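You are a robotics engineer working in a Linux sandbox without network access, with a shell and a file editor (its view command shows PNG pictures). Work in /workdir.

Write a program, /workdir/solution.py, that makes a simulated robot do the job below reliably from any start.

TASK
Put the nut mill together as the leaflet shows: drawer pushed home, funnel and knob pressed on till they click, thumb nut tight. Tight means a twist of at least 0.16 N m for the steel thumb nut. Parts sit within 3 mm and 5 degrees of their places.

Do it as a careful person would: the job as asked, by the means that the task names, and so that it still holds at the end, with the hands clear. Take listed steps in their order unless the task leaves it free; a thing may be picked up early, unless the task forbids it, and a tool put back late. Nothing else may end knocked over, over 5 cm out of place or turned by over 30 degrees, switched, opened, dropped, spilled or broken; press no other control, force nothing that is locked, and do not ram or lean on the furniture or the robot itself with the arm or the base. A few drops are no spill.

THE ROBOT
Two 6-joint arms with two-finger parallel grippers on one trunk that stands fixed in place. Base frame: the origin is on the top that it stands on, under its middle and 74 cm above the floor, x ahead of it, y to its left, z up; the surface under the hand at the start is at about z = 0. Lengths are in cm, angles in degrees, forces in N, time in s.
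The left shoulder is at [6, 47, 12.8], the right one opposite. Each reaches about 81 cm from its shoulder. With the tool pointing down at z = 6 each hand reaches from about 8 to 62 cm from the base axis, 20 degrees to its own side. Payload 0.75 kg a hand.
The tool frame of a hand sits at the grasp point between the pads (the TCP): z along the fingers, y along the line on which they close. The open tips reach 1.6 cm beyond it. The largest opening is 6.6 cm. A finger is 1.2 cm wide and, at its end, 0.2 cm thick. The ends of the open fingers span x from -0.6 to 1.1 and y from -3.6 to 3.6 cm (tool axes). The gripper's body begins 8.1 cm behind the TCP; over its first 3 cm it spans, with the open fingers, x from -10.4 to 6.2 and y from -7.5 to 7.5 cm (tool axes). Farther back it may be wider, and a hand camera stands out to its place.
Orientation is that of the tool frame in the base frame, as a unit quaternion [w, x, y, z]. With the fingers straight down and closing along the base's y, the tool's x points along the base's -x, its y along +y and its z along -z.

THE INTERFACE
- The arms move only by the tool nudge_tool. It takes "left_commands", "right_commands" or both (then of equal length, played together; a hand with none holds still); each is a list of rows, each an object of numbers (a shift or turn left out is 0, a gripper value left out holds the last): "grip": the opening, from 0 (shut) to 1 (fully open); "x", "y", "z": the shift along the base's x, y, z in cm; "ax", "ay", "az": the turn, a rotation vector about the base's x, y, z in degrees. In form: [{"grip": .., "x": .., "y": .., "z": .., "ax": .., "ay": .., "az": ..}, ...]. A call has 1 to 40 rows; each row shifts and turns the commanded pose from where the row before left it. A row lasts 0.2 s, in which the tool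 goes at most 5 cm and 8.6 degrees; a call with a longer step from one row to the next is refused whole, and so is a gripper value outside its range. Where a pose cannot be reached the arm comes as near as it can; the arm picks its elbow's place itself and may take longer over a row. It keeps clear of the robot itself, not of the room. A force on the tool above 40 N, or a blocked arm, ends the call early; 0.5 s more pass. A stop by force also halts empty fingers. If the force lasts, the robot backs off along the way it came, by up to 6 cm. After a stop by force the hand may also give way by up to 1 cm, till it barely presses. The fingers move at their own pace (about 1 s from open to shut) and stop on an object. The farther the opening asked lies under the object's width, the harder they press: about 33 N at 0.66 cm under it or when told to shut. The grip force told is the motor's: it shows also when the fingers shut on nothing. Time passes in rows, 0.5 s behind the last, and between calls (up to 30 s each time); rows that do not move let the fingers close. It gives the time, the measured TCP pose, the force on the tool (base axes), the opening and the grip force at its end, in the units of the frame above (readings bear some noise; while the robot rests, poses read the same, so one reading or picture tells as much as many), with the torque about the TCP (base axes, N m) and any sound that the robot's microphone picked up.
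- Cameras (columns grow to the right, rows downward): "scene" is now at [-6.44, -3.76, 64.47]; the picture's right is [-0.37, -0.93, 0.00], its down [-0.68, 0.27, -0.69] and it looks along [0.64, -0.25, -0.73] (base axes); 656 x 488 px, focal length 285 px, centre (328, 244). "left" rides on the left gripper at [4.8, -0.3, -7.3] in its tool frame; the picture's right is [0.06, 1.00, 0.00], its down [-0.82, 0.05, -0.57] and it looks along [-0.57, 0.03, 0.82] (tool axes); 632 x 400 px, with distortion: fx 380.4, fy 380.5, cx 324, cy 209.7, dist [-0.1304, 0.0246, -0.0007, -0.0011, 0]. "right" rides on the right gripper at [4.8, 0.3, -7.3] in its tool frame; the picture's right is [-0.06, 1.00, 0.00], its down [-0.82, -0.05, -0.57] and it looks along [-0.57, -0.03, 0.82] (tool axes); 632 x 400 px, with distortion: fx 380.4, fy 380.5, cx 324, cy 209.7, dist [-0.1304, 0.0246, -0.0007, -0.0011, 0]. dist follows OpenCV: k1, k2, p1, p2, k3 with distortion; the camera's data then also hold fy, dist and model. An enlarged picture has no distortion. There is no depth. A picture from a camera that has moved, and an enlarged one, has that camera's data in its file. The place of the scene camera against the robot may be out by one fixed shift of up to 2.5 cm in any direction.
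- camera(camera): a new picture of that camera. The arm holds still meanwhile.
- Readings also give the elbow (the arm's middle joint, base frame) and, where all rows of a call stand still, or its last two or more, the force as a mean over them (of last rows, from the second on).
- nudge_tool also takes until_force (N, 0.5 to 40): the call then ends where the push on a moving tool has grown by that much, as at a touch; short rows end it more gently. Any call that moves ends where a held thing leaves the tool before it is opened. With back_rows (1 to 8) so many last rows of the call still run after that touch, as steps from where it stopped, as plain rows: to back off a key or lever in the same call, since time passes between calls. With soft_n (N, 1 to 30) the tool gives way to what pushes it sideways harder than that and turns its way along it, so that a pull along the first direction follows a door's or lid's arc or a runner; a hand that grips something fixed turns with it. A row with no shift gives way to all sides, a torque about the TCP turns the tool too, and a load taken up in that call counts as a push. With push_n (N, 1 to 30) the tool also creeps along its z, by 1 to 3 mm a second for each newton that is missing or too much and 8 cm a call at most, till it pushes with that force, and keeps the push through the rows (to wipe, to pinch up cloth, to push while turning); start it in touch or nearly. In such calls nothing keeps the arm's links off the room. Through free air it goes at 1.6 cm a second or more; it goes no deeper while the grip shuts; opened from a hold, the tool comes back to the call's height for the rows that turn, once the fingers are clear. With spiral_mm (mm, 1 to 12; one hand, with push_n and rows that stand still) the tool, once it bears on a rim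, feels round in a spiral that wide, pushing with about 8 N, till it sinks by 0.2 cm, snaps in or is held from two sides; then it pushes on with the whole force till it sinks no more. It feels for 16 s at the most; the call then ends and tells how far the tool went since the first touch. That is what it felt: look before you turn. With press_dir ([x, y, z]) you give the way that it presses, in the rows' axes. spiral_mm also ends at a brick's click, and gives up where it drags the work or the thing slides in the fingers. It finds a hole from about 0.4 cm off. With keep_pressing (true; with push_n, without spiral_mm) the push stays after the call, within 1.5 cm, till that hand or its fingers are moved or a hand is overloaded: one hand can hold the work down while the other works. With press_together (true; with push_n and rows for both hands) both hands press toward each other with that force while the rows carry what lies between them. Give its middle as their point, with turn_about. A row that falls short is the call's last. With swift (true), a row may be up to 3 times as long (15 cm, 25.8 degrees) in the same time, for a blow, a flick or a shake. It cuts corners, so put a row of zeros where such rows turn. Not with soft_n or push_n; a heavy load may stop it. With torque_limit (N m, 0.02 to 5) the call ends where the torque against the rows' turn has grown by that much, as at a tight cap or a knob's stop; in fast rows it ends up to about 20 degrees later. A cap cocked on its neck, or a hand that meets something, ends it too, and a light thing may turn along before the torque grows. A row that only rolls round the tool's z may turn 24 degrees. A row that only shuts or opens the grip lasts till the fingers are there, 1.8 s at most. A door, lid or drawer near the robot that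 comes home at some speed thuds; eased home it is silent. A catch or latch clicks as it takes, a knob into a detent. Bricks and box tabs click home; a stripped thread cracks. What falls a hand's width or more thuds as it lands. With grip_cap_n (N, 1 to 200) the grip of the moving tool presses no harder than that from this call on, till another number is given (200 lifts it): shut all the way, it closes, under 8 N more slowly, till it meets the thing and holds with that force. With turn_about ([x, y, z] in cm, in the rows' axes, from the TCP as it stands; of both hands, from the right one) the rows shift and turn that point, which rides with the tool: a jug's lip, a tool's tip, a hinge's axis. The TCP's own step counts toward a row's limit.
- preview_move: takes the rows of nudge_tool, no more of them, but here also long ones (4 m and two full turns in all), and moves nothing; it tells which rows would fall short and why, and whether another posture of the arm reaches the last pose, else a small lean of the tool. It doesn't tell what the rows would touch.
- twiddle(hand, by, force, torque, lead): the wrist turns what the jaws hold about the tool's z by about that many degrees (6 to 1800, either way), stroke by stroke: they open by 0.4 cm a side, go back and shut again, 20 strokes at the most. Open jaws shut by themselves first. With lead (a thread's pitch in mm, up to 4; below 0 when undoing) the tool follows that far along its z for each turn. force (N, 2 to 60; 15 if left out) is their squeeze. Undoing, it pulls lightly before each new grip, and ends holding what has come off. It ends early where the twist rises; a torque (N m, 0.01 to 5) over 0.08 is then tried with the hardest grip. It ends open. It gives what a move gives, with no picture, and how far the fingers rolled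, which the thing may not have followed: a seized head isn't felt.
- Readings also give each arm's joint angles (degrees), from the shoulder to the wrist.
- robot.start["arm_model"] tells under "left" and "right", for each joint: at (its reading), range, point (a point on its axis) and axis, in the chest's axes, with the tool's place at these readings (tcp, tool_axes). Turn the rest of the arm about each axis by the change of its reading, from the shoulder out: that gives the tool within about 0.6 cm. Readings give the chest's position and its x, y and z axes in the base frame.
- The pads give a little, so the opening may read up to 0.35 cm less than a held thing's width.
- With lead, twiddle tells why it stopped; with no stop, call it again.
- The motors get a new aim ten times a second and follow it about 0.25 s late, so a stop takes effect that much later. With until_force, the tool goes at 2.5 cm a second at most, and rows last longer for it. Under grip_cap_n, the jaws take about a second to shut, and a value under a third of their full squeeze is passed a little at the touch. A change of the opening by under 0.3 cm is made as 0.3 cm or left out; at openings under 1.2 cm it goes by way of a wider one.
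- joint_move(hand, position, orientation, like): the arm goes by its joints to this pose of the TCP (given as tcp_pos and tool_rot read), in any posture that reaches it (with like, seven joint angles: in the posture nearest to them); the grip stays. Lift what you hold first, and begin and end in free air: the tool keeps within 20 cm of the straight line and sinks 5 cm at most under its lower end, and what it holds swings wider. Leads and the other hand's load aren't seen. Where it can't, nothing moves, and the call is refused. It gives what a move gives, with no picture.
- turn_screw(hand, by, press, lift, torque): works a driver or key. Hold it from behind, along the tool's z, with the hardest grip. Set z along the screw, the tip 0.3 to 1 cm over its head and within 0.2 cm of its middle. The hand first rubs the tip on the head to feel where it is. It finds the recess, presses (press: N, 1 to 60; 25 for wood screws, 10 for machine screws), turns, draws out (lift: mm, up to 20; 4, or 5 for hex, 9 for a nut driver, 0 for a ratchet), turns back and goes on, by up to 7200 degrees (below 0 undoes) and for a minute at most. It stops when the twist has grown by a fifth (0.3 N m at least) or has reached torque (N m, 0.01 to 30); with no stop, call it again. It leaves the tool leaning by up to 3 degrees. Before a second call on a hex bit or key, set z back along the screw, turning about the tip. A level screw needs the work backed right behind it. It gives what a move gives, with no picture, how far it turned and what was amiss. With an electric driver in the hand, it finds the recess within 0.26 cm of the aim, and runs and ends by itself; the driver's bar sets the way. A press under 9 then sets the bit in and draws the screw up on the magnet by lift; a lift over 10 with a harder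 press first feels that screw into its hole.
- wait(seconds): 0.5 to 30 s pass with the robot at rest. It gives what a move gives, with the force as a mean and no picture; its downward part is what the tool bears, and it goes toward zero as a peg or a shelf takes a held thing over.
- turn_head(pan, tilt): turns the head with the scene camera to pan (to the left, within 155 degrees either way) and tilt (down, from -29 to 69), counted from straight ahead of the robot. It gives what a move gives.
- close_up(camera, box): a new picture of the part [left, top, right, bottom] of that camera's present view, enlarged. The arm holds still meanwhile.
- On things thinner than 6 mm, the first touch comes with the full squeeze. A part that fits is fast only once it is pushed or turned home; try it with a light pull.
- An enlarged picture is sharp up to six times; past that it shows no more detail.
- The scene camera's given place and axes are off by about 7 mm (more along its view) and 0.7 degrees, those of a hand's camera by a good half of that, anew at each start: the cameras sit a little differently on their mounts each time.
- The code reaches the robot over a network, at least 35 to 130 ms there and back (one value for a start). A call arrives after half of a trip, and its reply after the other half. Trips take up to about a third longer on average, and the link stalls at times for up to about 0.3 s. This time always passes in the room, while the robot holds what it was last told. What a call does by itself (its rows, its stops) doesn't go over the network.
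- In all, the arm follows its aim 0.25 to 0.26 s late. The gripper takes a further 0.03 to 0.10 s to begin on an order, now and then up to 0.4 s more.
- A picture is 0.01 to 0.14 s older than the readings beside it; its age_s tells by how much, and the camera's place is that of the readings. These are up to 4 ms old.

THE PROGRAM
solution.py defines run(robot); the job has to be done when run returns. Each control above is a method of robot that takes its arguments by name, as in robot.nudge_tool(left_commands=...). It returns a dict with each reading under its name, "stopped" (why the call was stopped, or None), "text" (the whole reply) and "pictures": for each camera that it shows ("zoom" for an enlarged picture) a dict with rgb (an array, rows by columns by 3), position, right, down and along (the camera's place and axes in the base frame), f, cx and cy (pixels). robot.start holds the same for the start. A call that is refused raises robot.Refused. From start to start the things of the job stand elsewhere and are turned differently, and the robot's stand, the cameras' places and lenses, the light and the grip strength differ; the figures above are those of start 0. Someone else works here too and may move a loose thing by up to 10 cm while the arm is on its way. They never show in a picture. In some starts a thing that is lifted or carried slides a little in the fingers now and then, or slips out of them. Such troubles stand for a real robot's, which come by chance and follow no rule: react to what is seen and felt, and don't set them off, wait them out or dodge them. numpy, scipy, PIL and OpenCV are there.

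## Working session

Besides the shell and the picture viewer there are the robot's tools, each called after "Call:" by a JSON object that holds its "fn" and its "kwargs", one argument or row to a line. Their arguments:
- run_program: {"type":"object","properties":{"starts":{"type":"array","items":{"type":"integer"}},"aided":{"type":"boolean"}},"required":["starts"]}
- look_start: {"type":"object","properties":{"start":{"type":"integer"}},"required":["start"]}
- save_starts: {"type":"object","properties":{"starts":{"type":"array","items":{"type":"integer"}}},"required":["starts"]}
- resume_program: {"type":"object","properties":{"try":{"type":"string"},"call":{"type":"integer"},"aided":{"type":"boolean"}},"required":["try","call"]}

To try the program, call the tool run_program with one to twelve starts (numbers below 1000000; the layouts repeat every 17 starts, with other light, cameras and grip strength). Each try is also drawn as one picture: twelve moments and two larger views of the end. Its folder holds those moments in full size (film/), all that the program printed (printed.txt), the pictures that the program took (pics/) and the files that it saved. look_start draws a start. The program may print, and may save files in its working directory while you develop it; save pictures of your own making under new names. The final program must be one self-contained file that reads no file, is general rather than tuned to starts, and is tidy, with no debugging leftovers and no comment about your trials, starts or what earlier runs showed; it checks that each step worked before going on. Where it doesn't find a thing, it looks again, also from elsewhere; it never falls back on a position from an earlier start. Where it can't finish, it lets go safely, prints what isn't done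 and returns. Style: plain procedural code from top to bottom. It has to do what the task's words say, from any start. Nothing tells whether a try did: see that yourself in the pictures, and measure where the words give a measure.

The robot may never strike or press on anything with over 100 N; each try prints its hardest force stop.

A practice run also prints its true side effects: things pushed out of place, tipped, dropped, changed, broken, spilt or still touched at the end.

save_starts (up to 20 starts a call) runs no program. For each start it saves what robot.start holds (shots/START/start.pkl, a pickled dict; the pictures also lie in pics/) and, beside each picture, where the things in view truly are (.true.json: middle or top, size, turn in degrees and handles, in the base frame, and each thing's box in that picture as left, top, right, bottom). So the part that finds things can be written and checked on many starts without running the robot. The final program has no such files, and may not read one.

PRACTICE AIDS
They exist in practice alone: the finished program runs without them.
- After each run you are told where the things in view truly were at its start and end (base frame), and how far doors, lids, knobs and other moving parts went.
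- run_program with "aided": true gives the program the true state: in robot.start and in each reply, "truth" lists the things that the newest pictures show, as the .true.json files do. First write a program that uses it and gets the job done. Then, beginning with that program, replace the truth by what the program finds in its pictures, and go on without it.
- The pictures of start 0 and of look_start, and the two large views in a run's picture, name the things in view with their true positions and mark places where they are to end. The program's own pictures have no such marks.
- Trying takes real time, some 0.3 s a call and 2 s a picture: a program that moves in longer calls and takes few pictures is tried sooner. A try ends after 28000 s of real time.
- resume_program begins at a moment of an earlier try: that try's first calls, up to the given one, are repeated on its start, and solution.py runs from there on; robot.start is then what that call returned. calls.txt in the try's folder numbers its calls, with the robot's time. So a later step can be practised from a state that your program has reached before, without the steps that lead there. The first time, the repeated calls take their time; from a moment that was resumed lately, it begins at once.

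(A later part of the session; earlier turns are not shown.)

```bash
cd /workdir && cat src/d_*.py src/e_*.py
```

```text
# ---------------------------------------------------------------- the mill and its parts
# The mill's frame lies on the table under the shaft, with x toward the mill's back.

SHAFT_TOP = 18.5
SHAFT = [lathe([(0, 7.47), (0.4, 7.47), (0.4, 18.28), (0.29, SHAFT_TOP), (0, SHAFT_TOP)], step=0.06)]
COLLAR = [lathe([(3.295, 7.47), (3.295, 9.43), (2.91, 9.43), (2.91, 7.47)], step=0.1, slot=0.7, crease=0.3)]
MILL = [block((-14.8, 6.98), (-7.5, 7.5), (0, 1.36), rounding=0.27),
        block((-5.81, 5.81), (-6.01, 6.01), (6.02, 7.47), rounding=0.18,
              pocket=((-2, 2), (-2, 2), (6.3, 7.47)), inner=0),
        block((-5.45, 5.49), (4.64, 5.59), (1.36, 6.02), rounding=0.1),
        block((-5.45, 5.49), (-5.59, -4.64), (1.36, 6.02), rounding=0.1),
        block((4.7, 5.49), (-4.64, 4.64), (1.36, 6.02), outline=0)] + COLLAR + SHAFT
MILL_POINTS = surface_points(MILL)
FOOT_FACE = [block((-14.4, 6.6), (-7.1, 7.1), (1.3, 1.36))]
LEDGES = np.array([[(-10.2, 0, 1.36), (4.8, 7.5, 0)], [(0, 0, 7.47), (5.8, 6.0, 0)]])  # middle and half size

SHAPES = {
    'drawer': [block((-0.73, 0), (-5.4, 5.4), (0, 4.5), step=0.15, rounding=0.15, crease=0.3),
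               block((0, 10.11), (-4.48, 4.48), (0, 4.32), step=0.15, rounding=0.1, crease=0.3,
                     pocket=((0.575, 9.6), (-3.97, 3.97), (0.5, 4.32))),
               lathe([(0, 0.73), (0.52, 0.73), (0.52, 1.85), (0.97, 1.85), (0.97, 2.74), (0.87, 2.84), (0, 2.84)],
                     step=0.08, place=shift(z=2.5) @ turn(y=-90))],
    'bush': [lathe([(0.457, 0), (0.755, 0), (0.805, 0.05), (0.805, 0.95), (0.755, 1), (0.457, 1)], step=0.04)],
    'ring': [lathe([(1.89, 0), (2.82, 0), (2.82, 3), (2.44, 3)], step=0.08),
             block((2.7, 3.26), (-0.42, 0.42), (0.38, 2.01), step=0.08, crease=1),
             block((-3.26, -2.7), (-0.42, 0.42), (0.38, 2.01), step=0.08, crease=1)],
    'cone': [lathe([(0, 0), (1.73, 0), (1.11, 2.83), (1.11, 7.24), (0, 7.24)], step=0.08, sides=0.5),
             block((-0.69, 0.69), (-0.69, 0.69), (7.24, 8.66), step=0.06, rounding=0.06, crease=0.5),
             circle(0.47, 8.66), circle(0.47, 0)],
    'funnel': [lathe([(3.5, 0), (3.82, 0), (3.82, 3.4), (5.82, 6.43), (5.55, 6.43), (3.45, 3.35),
                      (2.37, 3.35), (2.37, 3.1), (3.5, 3.1)], step=0.12)],
    'crank': [block((-1.48, 1.48), (-1.48, 1.48), (0, 1.39), step=0.08, rounding=0.06, crease=0.5,
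                    pocket=((-0.77, 0.77), (-0.77, 0.77), (0, 1.39))),
              block((1.48, 9.6), (-0.88, 0.88), (0, 0.99), step=0.1, rounding=0.08, crease=0.3),
              lathe([(0, 0.99), (0.38, 0.99), (0.38, 2.09), (0.28, 2.24), (0, 2.24)], step=0.05, place=shift(8.53))],
    'washer': [lathe([(0.453, 0), (1.25, 0), (1.3, 0.05), (1.3, 0.75), (1.25, 0.8), (0.453, 0.8)], step=0.04)],
    'nut': [lathe([(0.433, 0), (0.88, 0), (0.88, 0.5), (1.475, 0.5), (1.475, 1.6), (0.433, 1.6)], step=0.04)],
    'knob': [lathe([(0, 0), (0.88, 0), (0.88, 0.85), (1.25, 1.5), (1.35, 2.13), (1.25, 2.73), (0.85, 3.1), (0, 3.1)],
                   step=0.05, crease=0)]}
POINTS = {name: surface_points(shape) for name, shape in SHAPES.items()}

# Per part, in the leaflet's order: its place on the mill and the turn after which it looks the same
# (0 if it is round). Then three heights above its place: where it clears the shaft or pin, where
# it enters its close fit, and below which it is surely in that fit.
PIN = shift(8.53, 0, 0.99)
DROOP = shift(1.1) @ turn(y=4) @ shift(-1.1)
SEATS = {'drawer': shift(-5.53, 0, 1.36), 'bush': shift(z=6.7), 'ring': standing(0, 0, 90, 7.47),
         'cone': shift(z=7.7), 'funnel': shift(z=7.47), 'crank': standing(0, 0, -90, 14.94),
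         'washer': shift(z=16.36), 'nut': shift(z=17.2), 'knob': standing(0, 0, -90, 14.94) @ DROOP @ PIN}
PERIOD = {'drawer': 360, 'bush': 0, 'ring': 180, 'cone': 90, 'funnel': 0, 'crank': 360,
          'washer': 0, 'nut': 0, 'knob': 0}
ENTRY = {name: SHAFT_TOP - seat[2, 3] for name, seat in SEATS.items()} | {'drawer': 0.0, 'knob': 1.25}
GATE = ENTRY | {'ring': 1.96, 'funnel': 1.96, 'crank': 1.42}
ENTERED = {'bush': 10.5, 'ring': 0.6, 'cone': 8.0, 'funnel': 0.9, 'crank': 0.6, 'washer': 1.3, 'nut': 1.05, 'knob': 0.6}

# The leans at which a part lies still once it has tipped over, and one from which it falls back on its base.
TIPPED = {'bush': (90,), 'ring': (90, 180), 'cone': (95,), 'funnel': (72.7,), 'washer': (90,), 'nut': (90, 180),
          'knob': (76,)}
SELF_RIGHTING = {'bush': 25, 'ring': 15, 'washer': 30, 'nut': 20, 'knob': 6}


def is_tipped(pose):
    return lean(pose) > 40


def period(name, pose):
    """The turn about the vertical after which a part in this pose looks the same (0 if it is round)."""
    return PERIOD[name] if abs(pose[2, 2]) > 0.75 else 360


def underside(name, pose):
    return min(moved(pose @ solid.place, solid.rows[:, :3])[:, 2].min() for solid in SHAPES[name])


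def on_floor(name, pose, floor=0.0):
    return shift(z=floor - underside(name, pose)) @ pose


def middle_of(name, pose):
    return moved(pose, POINTS[name].mean(0))


def resting(name, angle=0.0):
    """The pose of a part that leans so on the table, with its middle over the origin."""
    attitude = turn(x=angle) @ turn(z=45 * (angle > 0))
    cloud = moved(attitude, POINTS[name])
    return shift(*-(cloud.min(0) + cloud.max(0))[:2] / 2) @ on_floor(name, attitude)


# ---------------------------------------------------------------- the gripper and its grasps

FULL_OPENING = 6.6
TIP = 1.45
PAD_MIDDLE = 0.28
PADS = shift(PAD_MIDDLE, 0, TIP - 0.5)
MARGINS = (0.6, 0.15, -0.3)


def finger_edges(width):
    """The straight outlines that the fingers show to their own camera."""
    lines = [((0.59, 0, 1.37), (-0.06, 0, 1.37), 12), ((-0.16, 0.005, 1.24), (-2.06, 0.537, -3.95), 60),
             ((0.9, 0.205, 1.27), (1.45, 1.484, -1.55), 50)]
    return [wire((np.linspace(a, b, count) + [0, width / 2, 0]) * [1, side, 1])
            for a, b, count in lines for side in (-1, 1)]


def finger_screens(width):
    """What the fingers hide from their own camera."""
    near, outer, far = (0.78, -0.03, 1.48), (0.98, 0.2, 1.48), (-0.3, -0.03, 1.48)
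    notch, bump, root = (2.2, 0.42, -4.35), (2.8, 0.48, -4.95), (2.6, 0.5, -6.8)
    heel, flank, beside = (-3.0, 0.7, -6.8), (2.1, 2.9, -4.35), (2.8, 5, -4.95)
    corners = [(near, far, heel), (near, heel, notch), (notch, heel, root), (notch, root, bump),
               (near, outer, flank), (near, flank, notch), (bump, beside, root), (beside, (2.6, 5, -6.8), root)]
    return [screen(*(np.add(each, [0, width / 2, 0]) * [1, side, 1])) for each in corners for side in (-1, 1)]


def hand_hulls(width, margin):
    """Tapered boxes that enclose the hand, its body with a margin: x0, x1, y0, y1, z at the back and at the front."""
    half = width / 2
    body = [[(-3.2, 3.2, -7.6, 7.6, -13), (-3.2, 3.2, -7.6, 7.6, -8.1)],
            [(-10.5, -3, -2, 2, -14.5), (-10.5, -3, -2, 2, -8.1)],
            [(2, 9.4, -2.6, 2.6, -15), (2, 7.2, -2.2, 2.2, -6.2)],
            [(-3.9, 3.9, -3.9, 3.9, -24), (-3.9, 3.9, -3.9, 3.9, -12)]]
    hulls = list(body + margin * np.array([-1, 1, -1, 1, 0]))
    for (back, front) in [((-1.8, 1.6, 0.45, 2.3, -3.2), (-0.25, 0.9, 0, 0.2, 1.55)),
                          ((-2.8, 3.0, 0.6, 4.1, -8.1), (-1.8, 2.6, 0.45, 2.4, -3.2))]:
        hulls.append([(x0, x1, half + y0, half + y1, z) for x0, x1, y0, y1, z in (back, front)])
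        hulls.append([(x0, x1, -half - y1, -half - y0, z) for x0, x1, y0, y1, z in (back, front)])
    return np.array(hulls, float)


def pinch(point, width, depth, yaw, tilt=0.0, roll=0.0, cant=0.0, spare=1.6, pad=PAD_MIDDLE, cost=0.0, approach=2.0):
    """A grasp: the tool's pose in the part's frame, with the tips `depth` past the point.

    The fingers come on canted against the faces that they take, and these square up as they close.
    """
    pose, closed = (turn(z=yaw) @ shift(*point) @ turn(x=angle) @ turn(y=180 + tilt) @ shift(-pad, 0, depth - TIP)
                    for angle in (roll + cant, roll))
    return SimpleNamespace(pose=pose, closed=closed, width=width, opening=min(width + spare, FULL_OPENING),
                           cost=cost + abs(tilt) / 15 + abs(cant) / 5, approach=approach + depth - 0.5)


def flipped(grasp):
    """The same hold with the hand turned half way round."""
    half_turn = shift(PAD_MIDDLE) @ turn(z=180) @ shift(-PAD_MIDDLE)
    return SimpleNamespace(**{**vars(grasp), 'pose': grasp.pose @ half_turn, 'closed': grasp.closed @ half_turn})


# Where the round parts are taken across: the height, their width there and how far the tips go past it.
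WAISTS = {'bush': (0.6, 1.61, 0.35), 'ring': (2.5, 5.64, 0.35), 'cone': (6.0, 2.22, 0.8), 'washer': (0.55, 2.6, 0.33),
          'nut': (1.0, 2.94, 0.7), 'knob': (2.13, 2.7, 0.6)}


def grasps(name, fitting):
    """The holds in which a part can be fitted, or the wider choice for just carrying it."""
    round_about = range(0, 360, 15)
    tilts = (0,) if fitting else (0, -15, 15, -30, 30, -45, 45)
    if name == 'drawer':
        holds = [pinch((side, -0.08, 3.4), 1.3, 1.0, -90, tilt) for side in (-2.3, 2.3) for tilt in tilts]
        if not fitting:
            holds += [pinch((5, side, 3.4), 0.5, 1.0, 0, tilt, cost=1) for side in (-4.22, 4.22) for tilt in tilts]
            holds += [pinch((0, 9.85, 3.4), 0.5, 1.0, -90, tilt, cost=2) for tilt in tilts]
        return holds + [flipped(hold) for hold in holds]
    if name == 'funnel':
        holds = [pinch((0, 5.15, 5.62), 0.25, 0.9, yaw, tilt, roll=-34) for yaw in round_about for tilt in tilts]
        return holds + [flipped(hold) for hold in holds]
    if name == 'crank':
        holds = [pinch((0, 0, 0.8), 2.96, 0.55 - abs(tilt) / 150, 0, tilt) for tilt in tilts]
        if not fitting:
            holds += [pinch((along, 0, 0.65), 1.76, 0.4 - abs(tilt) / 150 - abs(cant) / 75, 0, tilt, cant=cant,
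                            spare=1.1, cost=abs(along - 3.4) / 3)
                      for along in (3.4, 6.2) for tilt in tilts[:5] for cant in (0, -8, 8, -16, 16)]
        return holds + [flipped(hold) for hold in holds]
    height, width, depth = WAISTS[name]
    if name == 'cone':
        return [pinch((0, 0, height), width, depth, yaw, tilt, approach=4.0)
                for yaw in round_about for tilt in {*tilts, -15, 15}]
    pad = 0.0 if fitting and name == 'nut' else PAD_MIDDLE
    return [pinch((0, 0, height), width, depth - abs(tilt) / 150, yaw, tilt, pad=pad)
            for yaw in round_about for tilt in tilts]


def carrying_grasps(name, pose):
    """The holds for moving a part; one that has tipped over is taken by its sides and aslant, to be swung up."""
    if not is_tipped(pose) or name not in WAISTS:
        return grasps(name, False)
    height, width, depth = WAISTS[name]
    height *= 0.6 if lean(pose) > 135 else 0.8 if name in ('ring', 'cone') else 1.0
    best = lean(pose) - (45 if lean(pose) > 135 else 33)
    holds = [pinch((0, 0, height), width, depth, yaw, tilt, cost=abs(abs(tilt) - best) / 8 - abs(tilt) / 15)
             for yaw in range(0, 360, 15) for tilt in range(-175, 180, 10)]
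    return [hold for hold in holds if abs((pose @ hold.pose)[2, 1]) < 0.14 and (pose @ hold.pose)[2, 2] < -0.6]


# ---------------------------------------------------------------- the arms
# Angles are waist, shoulder, elbow, forearm roll, wrist pitch and wrist roll. The motors' readings
# are off by arm.offsets, which is measured on the mill; all poses here are the true ones.

UPPER_ARM, ELBOW_OFFSET, FOREARM, HAND = 30.0, 5.955, 30.0, 19.97
JOINT_LOW = np.array([-120, -98, 31, -100, 15, -166])
JOINT_HIGH = np.array([120, 66, 172, 100, 121, 166])
JOINT_PLAY = np.array([0.14, 0.4, 0.18, 0.1, 0.12, 0.1])
REST = np.array([0.0, -18, 88, 0, 108, 0])
HAND_LIMIT, ELBOW_LIMIT = 59.8, 52.0
WELL_BENT = 42.0  # an elbow that is nearly straight may snap through and lock
ROBOT = [lathe([(0, 0), (6.5, 0), (6.5, 1), (4, 3), (0, 3)], step=1.5),
         lathe([(0, 0), (2.5, 0), (2.5, 40), (0, 40)], step=1.5, place=turn(y=-13))] + [
    solid for y in (-47, 47) for solid in (
        lathe([(0, 0), (10.8, 0), (10.8, 2), (0, 2)], step=1.5, place=shift(6, y)),
        lathe([(0, 2), (7.5, 2), (7.5, 9), (5.5, 15), (0, 15)], step=1.5, place=shift(6, y)),
        block((-15, 0), (y - 6, y + 6), (0, 7), step=1.5))]
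ROBOT_POINTS = surface_points(ROBOT, 1.5)


class Trouble(Exception):
    """A step did not go as it should."""


class Surprise(Trouble):
    """A closer look calls for a new plan; nothing has been touched."""


def pose_of(reply, hand):
    w, x, y, z = reply[hand + '_tool_rot']
    return frame(reply[hand + '_tcp_pos'], Rotation.from_quat([x, y, z, w]).as_matrix())


def make_arm(job, hand):
    start = job.robot.start
    lens = make_view(start['pictures'][hand])
    mount = inverse(pose_of(start, hand)) @ lens.pose
    return SimpleNamespace(job=job, hand=hand, lens=lens, base=np.eye(4),
                           shoulder=np.array([6, 47 if hand == 'left' else -47, 12.82]),
                           offsets=np.zeros(6), lead=np.zeros(6), given_mount=mount, mount=mount,
                           sightings=[], finger_fit=None, finger_score=0.0, held=None, grip=None, grasp=None,
                           taken_from=None, fitting=False, failed=[])


def other_arm(arm):
    return arm.job.left if arm is arm.job.right else arm.job.right


def links(arm, angles):
    """The frames of the forearm (at the elbow) and of the tool, by the motors' reckoning."""
    waist, shoulder, elbow, twist, pitch, roll = angles
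    forearm = shift(*arm.shoulder) @ turn(z=waist) @ turn(y=shoulder) @ shift(ELBOW_OFFSET, 0, UPPER_ARM) @ turn(y=elbow)
    return forearm, forearm @ shift(z=FOREARM) @ turn(z=twist) @ turn(y=pitch) @ turn(z=roll) @ shift(z=HAND)


def link_angles(arm, pose, slack=0.01):
    """The joint angles for a tool pose; toward one that is too far the arm is stretched but for some slack."""
    x, y, z = pose[:3, 3] - HAND * pose[:3, 2] - arm.shoulder
    out, upper = np.hypot(x, y), np.hypot(UPPER_ARM, ELBOW_OFFSET)
    span = np.clip(np.hypot(out, z), 2.0, upper + FOREARM - slack)
    rise = np.arctan2(out, z) - np.arccos((upper ** 2 + span ** 2 - FOREARM ** 2) / (2 * upper * span))
    bend = np.pi - np.arccos((upper ** 2 + FOREARM ** 2 - span ** 2) / (2 * upper * FOREARM))
    waist, crook = np.degrees(np.arctan2(y, x)), np.arctan2(ELBOW_OFFSET, UPPER_ARM)
    wrist = (turn(z=waist) @ turn(y=np.degrees(rise + bend)))[:3, :3].T @ pose[:3, :3]
    return np.r_[waist, np.degrees([rise - crook, bend + crook, np.arctan2(wrist[1, 2], wrist[0, 2]),
                                    np.arccos(np.clip(wrist[2, 2], -1, 1)), np.arctan2(wrist[2, 1], -wrist[2, 0])])]


def angles_for(arm, pose):
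    return link_angles(arm, inverse(arm.base) @ pose, 0.75) - arm.offsets


def pose_at(arm, angles):
    return arm.base @ links(arm, angles + arm.offsets)[1]


def angles_now(arm):
    return link_angles(arm, pose_of(arm.job.reply, arm.hand))


def tool(arm):
    return pose_at(arm, angles_now(arm))


def opening(arm):
    return arm.job.reply[arm.hand + '_gripper_width']


def overreach(arm, angles):
    """How far a joint is beyond its range, or the elbow too far out to the side."""
    return max(0.0, *(JOINT_LOW - angles), *(angles - JOINT_HIGH), abs(links(arm, angles)[0][1, 3]) - ELBOW_LIMIT)


def borne(angles):
    """The aims at which the soft joints bear the arm's weight at these angles."""
    upper, fore, hand = np.sin(np.radians([angles[1] + 11, angles[1:3].sum(), angles[[1, 2, 4]].sum()]))
    return angles - [0, 1.23 * upper + 0.34 * fore, 0.58 * fore + 0.09 * hand, 0, 0.15 * hand, 0]


def play_rows(arm, path, may_stop=False, **options):
    """Move on from where the arm is through these joint angles, one row each.

    A joint only follows once its aim leads it by its play, so the aim jumps where a joint turns round.
    """
    lead, last = arm.lead, angles_now(arm)
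    aims = [borne(last) + lead]
    for angles in path:
        moving = np.abs(angles - last) > 0.04
        lead, last = np.where(moving, np.sign(angles - last) * JOINT_PLAY, lead), np.where(moving, angles, last)
        aims.append(borne(angles) + lead)
    poses = [links(arm, angles)[1] for angles in aims + aims[-1:]]
    rows = [dict(zip(('x', 'y', 'z', 'ax', 'ay', 'az'),
                     map(float, np.r_[new[:3, 3] - old[:3, 3], numbers(new @ inverse(old))[3:]])))
            for old, new in zip(poses, poses[1:])]
    for first in range(0, len(rows), 40):
        call(arm.job, 'nudge_tool', **{arm.hand + '_commands': rows[first:first + 40]}, **options)
        if arm.job.reply['stopped']:
            arm.lead = np.zeros(6)
            if 'left the tool' in arm.job.reply['stopped']:
                arm.held = None
            elif may_stop:
                return False
            raise Trouble(f"the {arm.hand} arm was stopped: {arm.job.reply['stopped']}")
    arm.lead = np.clip(lead + path[-1] - angles_now(arm), -JOINT_PLAY, JOINT_PLAY)
    return True


def call(job, control, **arguments):
    """Use a control and keep its readings, and whether it was heard to click."""
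    try:
        reply = getattr(job.robot, control)(**arguments)
    except job.robot.Refused as refusal:
        raise Trouble(f'{control} was refused: {refusal}') from None
    job.reply = {**job.reply, **reply}
    heard = ' '.join(line for line in reply['text'].splitlines() if line.startswith('heard'))
    job.clicks += 'click' in heard or 'snap' in heard
    return reply


def set_opening(arm, width, **options):
    call(arm.job, 'nudge_tool', **{arm.hand + '_commands': [{'grip': float(np.clip(width / FULL_OPENING, 0, 1))}]},
         **options)


def between(start, goal, share):
    """The pose part of the way along the straight line."""
    rotation = turn(*share * numbers(goal @ inverse(start))[3:])[:3, :3] @ start[:3, :3]
    return frame(start[:3, 3] + share * (goal[:3, 3] - start[:3, 3]), rotation)


def glide(arm, goal, step=1.5, **options):
    """Go along the straight line to a pose, `step` a row."""
    start = tool(arm)
    count = 1 + int(max(np.linalg.norm(goal[:3, 3] - start[:3, 3]) / step,
                        np.linalg.norm(numbers(goal @ inverse(start))[3:]) / 5))
    path = [angles_for(arm, between(start, goal, (i + 1) / count)) for i in range(count)]
    return play_rows(arm, path, **options)


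def settle(arm, goal, point=(0, 0, TIP), aside=0.05, height=0.2, tries=16):
    """Work against the joints' friction till this point of the tool is where the goal has it."""
    aim = moved(tool(arm), point)
    for left in range(tries, -1, -1):
        now, angles = tool(arm), angles_now(arm)
        miss = moved(goal, point) - moved(now, point)
        sideways, turned = np.hypot(*miss[:2]), np.linalg.norm(numbers(goal @ inverse(now))[3:])
        if abs(miss[2]) < height and turned < 1.0 and sideways < max(aside, 0.2):
            if sideways < aside:
                return True
            wrist = moved(now, (0, 0, -HAND))
            lever = moved(now, point) - wrist
            swing = turn_about(wrist, *np.degrees(np.cross(lever, miss * [1, 1, 0]) / dot(lever, lever)))
            step = angles_for(arm, swing @ now) - angles
        else:
            step = angles_for(arm, goal) - angles
        if not left or np.linalg.norm(aim - moved(now, point)) > 1.3:
            break
        angles += np.clip(step, -2, 2)
        aim += moved(pose_at(arm, angles), point) - moved(now, point)
        play_rows(arm, [angles])
    return False


def force(arm):
    return np.array(arm.job.reply[arm.hand + '_wrist_force'])


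def advance(arm, goal, way, step, loose=0.0, ease=0.6):
    """Step along `way` to a pose, within `loose` of the line; False where something holds the tool back.

    The joints are soft, so how far the tool falls behind is a measure of its push: some 15 N a centimetre.
    Of that push the share `ease` is taken off again at a stop.
    """
    behind = 0.0
    for _ in range(80):
        now = tool(arm)
        left = (goal - now)[:3, 3] @ way
        if left < 0.08:
            return True
        on_line, stride = shift(*-left * way) @ goal, min(step, left + 0.05)
        share = max(0.0, 1 - loose / (pose_gap(now, on_line) + 1e-6))
        glide(arm, shift(*stride * way) @ between(now, on_line, share), 0.5)
        behind = max(0.0, behind + stride - (tool(arm) - now)[:3, 3] @ way)
        push = -force(arm) @ way
        if behind + 0.05 * push > 0.85 and (push > 8 or behind > 1.4):
            break
    glide(arm, shift(*-ease * behind * way) @ tool(arm))
    return False


# ---------------------------------------------------------------- keeping clear of things

FOREARM_HULL = np.array([[(-3.5, 3.5, -4, 4, 0), (-3.5, 3.5, -4, 4, FOREARM)]], float)


def obstacles(job, without=None):
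    clouds = [moved(pose, POINTS[name])
              for name, pose in job.place.items() if name != without]
    return np.vstack(clouds + [moved(job.mill, MILL_POINTS), job.clutter])


def hull_distance(hulls, points):
    """The least distance from the points to the hulls; below zero if one lies inside."""
    if not len(points):
        return np.inf
    back, front = hulls[:, :1], hulls[:, 1:]
    share = np.clip((points[:, 2] - back[..., 4]) / (front[..., 4] - back[..., 4]), 0, 1)
    x0, x1, y0, y1 = np.moveaxis(back[..., :4] + share[..., None] * (front - back)[..., :4], -1, 0)
    x, y, z = points.T
    gaps = np.stack([np.maximum(x0 - x, x - x1), np.maximum(y0 - y, y - y1),
                     np.maximum(back[..., 4] - z, z - front[..., 4])])
    return np.min(np.linalg.norm(np.maximum(gaps, 0), axis=0) + np.minimum(gaps.max(0), 0))


def loaded_hulls(arm):
    """The hand's hulls as it is now, with boxes round the pieces of what it holds."""
    hulls = list(hand_hulls(opening(arm), arm.job.margin))
    if arm.held is not None:
        cloud = moved(arm.grip, POINTS[arm.held])
        cells = np.floor((cloud - cloud.min(0)) / 4) @ [1, 10, 100]
        for piece in (cloud[cells == cell] for cell in np.unique(cells)):
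            (x0, y0, z0), (x1, y1, z1) = piece.min(0) - 0.1, piece.max(0) + 0.1
            hulls.append([(x0, x1, y0, y1, z0), (x0, x1, y0, y1, z1)])
    return np.array(hulls)


def clearance(arm, angles, hulls, points, low=False, leeway=0.0):
    """How far hand and forearm keep from the points, the room's sides and, unless working low, the table."""
    if overreach(arm, angles) > leeway:
        return -np.inf
    forearm, pose = (arm.base @ each for each in links(arm, angles + arm.offsets))
    corners = moved(pose, hulls[..., [[0, 2, 4], [0, 3, 4], [1, 2, 4], [1, 3, 4]]].reshape(-1, 3))
    if low and corners[:, 2].min() < -0.05:
        return -np.inf
    local = moved(inverse(pose), points)
    near = (np.abs(local[:, :2]).max(1) < 16) & (local[:, 2] < hulls[..., 4].max() + 4)
    high = points[:, 2] > min(forearm[2, 3], pose[2, 3] - HAND * pose[2, 2]) - 8
    return min(4.0, 4.0 if low else corners[:, 2].min(), HAND_LIMIT - np.abs(corners[:, 1]).max(),
               hull_distance(hulls, local[near]), hull_distance(FOREARM_HULL, moved(inverse(forearm), points[high])))


def raised(arm, angles, height):
    """Joint angles that take the tool up to this height, as nearly as the arm can."""
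    pose = pose_at(arm, angles)
    pose = shift(z=max(0.0, height - pose[2, 3])) @ pose
    inward = unit((arm.shoulder - pose[:3, 3]) * [1, 1, 0])
    for _ in range(30):
        higher = angles_for(arm, pose)
        if higher[2] < WELL_BENT:
            pose = shift(*inward) @ pose
        elif abs(links(arm, higher)[0][1, 3]) > ELBOW_LIMIT - 0.3:
            pose = shift(*-inward) @ pose
        else:
            break
    higher[5] = angles[5] + wrap(higher[5] - angles[5])
    return np.clip(higher, JOINT_LOW, JOINT_HIGH)


def joint_line(arm, start, goal, step=3.0, swing=6.2):
    """Rows from one set of joint angles to another, slow at both ends."""
    poses = [links(arm, each)[1] for each in np.linspace(start, goal, 9)]
    pace = max(max(np.linalg.norm(b[:3, 3] - a[:3, 3]) / step, np.linalg.norm(numbers(inverse(a) @ b)[3:]) / swing)
               for a, b in zip(poses, poses[1:]))
    steps = np.r_[0.4, np.ones(int(8 * pace)), 0.6, 0.25]
    return list(start + np.outer(np.cumsum(steps) / steps.sum(), goal - start))


def path_is_clear(arm, path, hulls, points, margin):
    """Whether the rows keep a margin from things, or near their ends as much as those do."""
    ends = [angles_now(arm), path[-1]]
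    leeway = overreach(arm, ends[0]) + 0.3
    rooms = [max(clearance(arm, end, hulls, points, leeway=leeway), -1.0) - 0.3 for end in ends]
    for angles in path:
        away = [pose_gap(pose_at(arm, end), pose_at(arm, angles)) for end in ends]
        need = min(margin, *(room + 0.2 * max(0.0, gone - 4) for room, gone in zip(rooms, away)))
        if away[0] > 2 and clearance(arm, angles, hulls, points, leeway=leeway) < need:
            return False
    return True


def clear_path(arm, goal):
    """A clear path to these joint angles, direct if it can be, else over the top of things; or None."""
    start, hulls, points = angles_now(arm), loaded_hulls(arm), obstacles(arm.job)
    routes = [[]]
    for height in (12, 18, 24, 29, 34):
        up, down = raised(arm, start, height), raised(arm, goal, height)
        routes += [[up], [down], [up, down]]
    routes += [[up, np.r_[up[0], REST[1:]], np.r_[down[0], REST[1:]], down]]
    for margin, step in ((3.0, 3.0), (1.2, 1.5), (0.2, 1.0)):
        for route in routes:
            stops = [start, *route, goal]
            path = [row for a, b in zip(stops, stops[1:]) if np.abs(b - a).max() > 0.01
                    for row in joint_line(arm, a, b, step)] + [goal]
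            if path_is_clear(arm, path, hulls, points, margin):
                return path
    return None


def plan_path(arm, goal):
    path = clear_path(arm, goal)
    if path is None:
        raise Trouble(f'the {arm.hand} arm has no clear way')
    return path


def travel(arm, goal, **options):
    """Go by a clear path to a pose."""
    play_rows(arm, plan_path(arm, angles_for(arm, goal)), **options)


def stand_back(arm):
    """Take the arm to its own side, out of the scene camera's sight."""
    hulls, points = loaded_hulls(arm), obstacles(arm.job)
    inward = -np.sign(arm.shoulder[1])
    rests = [REST + (inward * waist, 0, 0, 0, 0, roll) for waist in (0, 12) for roll in (0, 90, -90)]
    rest = max(rests, key=lambda angles: clearance(arm, angles, hulls, points))
    if np.abs(angles_now(arm) - rest)[:5].max() > 3:
        play_rows(arm, plan_path(arm, rest))
```

```bash
cd /workdir && cat src/f_*.py
```

```text
# ---------------------------------------------------------------- looking

def box_around(view, points, most):
    """The part of a camera's view that shows these points, enlarged `most` times at most."""
    spots = pixels(view, points)
    low, high = np.clip([spots.min(0), spots.max(0)], 0, view.size)
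    half = view.size / 2 / np.clip(np.min(view.size / (high - low + 1)), 1, most)
    middle = np.clip((low + high) / 2, half, view.size - half)
    return [int(value) for value in np.r_[middle - half, middle + half]]


def photograph(job, camera, box=None):
    if box is None:
        return make_view(call(job, 'camera', camera=camera)['pictures'][camera])
    return make_view(call(job, 'close_up', camera=camera, box=box)['pictures']['zoom'])


def padded(points, margin):
    return np.vstack([points + margin * way for way in np.r_[np.eye(3), -np.eye(3)]])


def things_in_sight(job, without=None):
    return [(MILL, job.mill)] + [(SHAPES[name], pose) for name, pose in job.place.items() if name != without]


def arm_blockers(arm):
    """Boxes round an arm and what it holds, for telling what they hide from the scene camera."""
    angles = angles_now(arm) + arm.offsets
    forearm, pose = (arm.base @ each for each in links(arm, angles))
    upper = arm.base @ shift(*arm.shoulder) @ turn(z=angles[0]) @ turn(y=angles[1])
    hand = [block(*((hull[:, i].min(), hull[:, i + 1].max()) for i in (0, 2)), hull[:, 4], step=1.0)
            for hull in loaded_hulls(arm)]
    return [(hand, pose), ([block((-4, 4), (-5, 5), (-4, FOREARM + 3), step=2.0)], forearm),
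            ([block((-4, 9), (-5.5, 5.5), (-4, UPPER_ARM + 3), step=2.0)], upper)]


def scene_view(job, points=None, most=5.5):
    """A picture from the scene camera, enlarged on the points if there are any."""
    view = photograph(job, 'scene', None if points is None else box_around(job.overview, points, most))
    view.pose = job.scene_fix @ view.pose
    view.blockers = [(ROBOT, np.eye(4))] + arm_blockers(job.left) + arm_blockers(job.right)
    return view


def lens_at(arm, pose):
    """The hand camera's view, without a picture, for this pose of the tool."""
    lens = arm.lens
    return SimpleNamespace(pose=pose @ arm.mount, size=lens.size, focal=lens.focal, centre=lens.centre, dist=lens.dist)


def hand_view(arm, points=None, most=3.0):
    """A picture from a hand's camera, enlarged on the points if there are any."""
    view = photograph(arm.job, arm.hand, None if points is None else box_around(lens_at(arm, tool(arm)), points, most))
    view.angles, view.tool = angles_now(arm), tool(arm)
    view.pose = view.tool @ arm.mount
    fingers = finger_screens(opening(arm))
    view.blockers = [(fingers, view.tool)]
    for piece in fingers:
        rim = np.vstack([np.linspace(a, b, 12) for a, b in zip(piece.corners, np.roll(piece.corners, -1, 0))])
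        cv2.fillPoly(view.free, [pixels(view, moved(view.tool, rim)).astype(np.int32)], 0.0)
    view.free = cv2.erode(view.free, np.ones((9, 9)))
    return view


def ground_spot(view, spots, height):
    """Where the sight lines through these pixels meet a level plane."""
    flat = (np.asarray(spots, float).reshape(-1, 2) - view.centre) / view.focal
    if view.dist is not None:
        flat = cv2.undistortPoints(flat[:, None], np.eye(3), np.asarray(view.dist, float))[:, 0]
    rays = np.c_[flat, np.ones(len(flat))] @ view.pose[:3, :3].T
    return view.pose[:3, 3] + rays * (height - view.pose[2, 3]) / np.minimum(rays[:, 2:], -0.05)


def viewpoints(arm, target, distances, tilts, leans, margin):
    """The clear joint angles from which the hand's camera looks at a point, leaning away from the shoulder."""
    hulls, points, found = loaded_hulls(arm), obstacles(arm.job), []
    across = unit(np.cross(target - arm.shoulder, (0, 0, 1)))
    for distance, tilt, outward, yaw in itertools.product(distances, tilts, leans, range(0, 360, 20)):
        spot = moved(arm.mount, distance * unit(np.array([0, -0.15, 1])))
        pose = shift(*target) @ turn(*outward * across) @ turn(z=yaw) @ turn(y=180 + tilt) @ shift(*-spot)
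        angles = angles_for(arm, pose)
        if angles[2] > WELL_BENT and clearance(arm, angles, hulls, points) >= margin:
            found.append(angles)
    return found


# ---------------------------------------------------------------- the mill, and calibration on it

def upright(pose, z=0.0):
    return standing(*pose[:2, 3], heading(pose), z)


def mill_view(job):
    return scene_view(job, padded(moved(job.mill, MILL_POINTS), 0.5))


def mill_shape(job):
    return MILL + placed(SHAPES['funnel'], SEATS['funnel']) * ('funnel' in job.fitted)


def sight_mill(view, shape, guess, yaws, radius):
    """The best fit of the mill to a view whose direction may be out by `radius` pixels."""
    fits = []
    for _, pose, (right, down) in slide_search(view, shape, [guess @ turn(z=yaw) for yaw in yaws], radius, 3, keep=5):
        swing = view.pose @ turn(*np.degrees([-down / view.focal[1], right / view.focal[0], 0])) @ inverse(view.pose)
        fits.append(fit_shape([view], shape, swing @ pose, [2, 2, 2, 5, 5, 5], reaches=(12, 12, 8, 5, 3, 3)))
        if fits[-1].support > 0.85:
            break
    return best_fit(fits)


def spot_mill(job):
    """The red mill's pose as the scene camera sees it, or None."""
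    job.overview = view = scene_view(job)
    red, green, blue = np.moveaxis(view.soft, 2, 0)
    mask = (red > 1.9 * green + 4) & (green < 1.4 * blue + 6)
    _, _, stats, middles = cv2.connectedComponentsWithStats(mask.astype(np.uint8))
    for blob in 1 + np.argsort(-stats[1:, cv2.CC_STAT_AREA])[:3]:
        guess = standing(*ground_spot(view, middles[blob], 7.0)[0, :2])
        close = scene_view(job, padded(moved(guess, MILL_POINTS), 5))
        fit = sight_mill(close, mill_shape(job), guess, range(-180, 180, 6), 70)
        if fit.support > 0.6:
            return fit.pose
    return None


def find_mill(job):
    """Turn the head till it sees the mill, and take the mill to stand level on the table."""
    job.scene_fix = np.eye(4)
    for pan, tilt in ((-12, 60), (-35, 55), (15, 55)):
        call(job, 'turn_head', pan=pan, tilt=tilt)
        seen = spot_mill(job)
        if seen is not None:
            job.mill = upright(seen)
            return align_scene_camera(job)
    raise Trouble('the mill is not to be seen')


def refind_mill(job):
    """Make sure of the mill's pose, which may have been moved."""
    if not follow_mill(job, mill_view(job), 7.0):
        seen = spot_mill(job)
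        if seen is None:
            raise Trouble('the mill is not to be seen')
        move_mill(job, upright(seen))


def follow_mill(job, view, height):
    """Measure the mill anew, as seen at this height of its shaft; False if it is not where it was."""
    blockers = view.blockers
    view.blockers = blockers + things_in_sight(job)[1:]
    fit = best_fit(fit_shape([view], mill_shape(job), job.mill, [0.5, 0.5, 0.05, 0.1, 0.1, 1.5], reaches,
                             about=job.mill @ shift(z=height)) for reaches in ((5, 3, 3), (20, 12, 8, 5, 3, 3)))
    view.blockers = blockers
    if fit.support > 0.55 and fit.count > 200:
        move_mill(job, upright(fit.pose @ shift(z=height)))
    return fit.support > 0.45 or fit.count < 100


def move_mill(job, pose):
    for name in job.fitted:
        job.place[name] = pose @ inverse(job.mill) @ job.place[name]
    job.mill = pose


def align_scene_camera(job):
    """Correct the scene camera's pose so that it sees the mill where the hand does."""
    view = scene_view(job, padded(moved(job.mill, MILL_POINTS), 4))
    first = sight_mill(view, MILL, job.mill, (-3, 0, 3), 90).pose
    fit = fit_shape([view], MILL, job.mill, [2, 2, 2, 0.7, 0.7, 0.7], (5, 3, 3), about=view.pose, first=first)
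    if fit.support < 0.6:
        raise Trouble('the scene camera does not show the mill where the hand sees it')
    job.scene_fix = job.mill @ inverse(fit.pose) @ job.scene_fix
    job.overview = scene_view(job)


def whitener(fit, shift_floor, turn_floor):
    """The matrix that scales a pose error by how well the fit knows each of its directions."""
    spread = np.linalg.inv(fit.know) + np.diag(np.repeat([shift_floor, turn_floor], 3) ** 2)
    return np.linalg.cholesky(np.linalg.inv(spread)).T


def sight_fingers(arm):
    """Measure where the camera sits on the hand by the outline of the fingers."""
    set_opening(arm, 4.6)
    view = photograph(arm.job, arm.hand)
    view.pose, shape = arm.given_mount, finger_edges(opening(arm))
    set_opening(arm, FULL_OPENING)
    across = np.linspace(-0.8, 0.8, 5)
    fit = best_fit((fit_shape([view], shape, np.eye(4), [0.5] * 3 + [0.6] * 3, (20, 14, 8, 5, 3, 3), view.pose, shift(*seed))
                    for seed in itertools.product(across, across, (-0.6, 0, 0.6))), by='score')
    if fit.score > max(0.6, arm.finger_score):
        arm.finger_fit, arm.finger_score = (inverse(fit.pose) @ view.pose, whitener(fit, 0.02, 0.1)), fit.score


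def calibrate(arm):
    """Solve for the joints' offsets and the camera's mount that explain all sightings of the mill."""
    job = arm.job
    base_doubt, mill_doubt = ([0.3, 0.3, 0.3], [3.0] * 3) if arm is job.right else ([2.0, 0.3, 0.3], [1e-3] * 3)
    doubt = np.r_[base_doubt, np.repeat([0.15, 0.5, 0.5, 1.0, 2.5], 3), mill_doubt]

    def residuals(x):
        base, mount, mill = motion(x[:6]), arm.given_mount @ motion(x[6:12]), arm.first_mill @ standing(*x[18:])
        errors = [weight @ numbers(inverse(base @ links(arm, angles + x[12:18])[1] @ mount @ seen) @ mill)
                  for angles, seen, weight in arm.sightings]
        if arm.finger_fit is not None:
            errors.append(arm.finger_fit[1] @ numbers(inverse(mount) @ arm.finger_fit[0]))
        return np.concatenate(errors + [x / doubt])

    arm.unknowns = x = least_squares(residuals, arm.unknowns, loss='soft_l1', f_scale=2, x_scale=doubt, max_nfev=15).x
    arm.base, arm.mount, arm.offsets = motion(x[:6]), arm.given_mount @ motion(x[6:12]), x[12:18]
    job.mill = arm.first_mill @ standing(*x[18:])


def calibrate_arm(arm, count):
    """Look at the mill from several well spread postures, and calibrate the arm on that."""
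    job = arm.job
    arm.first_mill, arm.unknowns, arm.sightings = job.mill, np.zeros(21), []
    leans = (0,) if arm is job.right else (0, 15, 30)
    choices = [angles for angles in viewpoints(arm, moved(job.mill, (-2, 0, 8)), (22, 29, 36), (-25, 0, 25), leans, 3.9)
               if pose_at(arm, angles)[2, 3] > 23]
    visited = [angles_now(arm)]
    for _ in range(2 * count):
        if len(arm.sightings) >= count or not choices:
            break
        apart = [min(np.linalg.norm((angles - old) * [2, 2, 2, 2, 2, 1]) for old in visited) for angles in choices]
        visited.append(choices.pop(int(np.argmax(apart) if arm.sightings else np.argmin(apart))))
        path = clear_path(arm, visited[-1])
        if path is None:
            continue
        play_rows(arm, path)
        if arm.finger_score < 0.87:
            sight_fingers(arm)
        view = hand_view(arm)
        fit = sight_mill(view, MILL, job.mill, (-6, -3, 0, 3, 6), 90 if len(arm.sightings) < 2 else 40)
        if fit.support > 0.7:
            arm.sightings.append((view.angles, inverse(view.pose) @ fit.pose, whitener(fit, 0.03, 0.1)))
            calibrate(arm)
    if len(arm.sightings) < count - 2:
        raise Trouble(f'the {arm.hand} hand could not make out the mill')
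```

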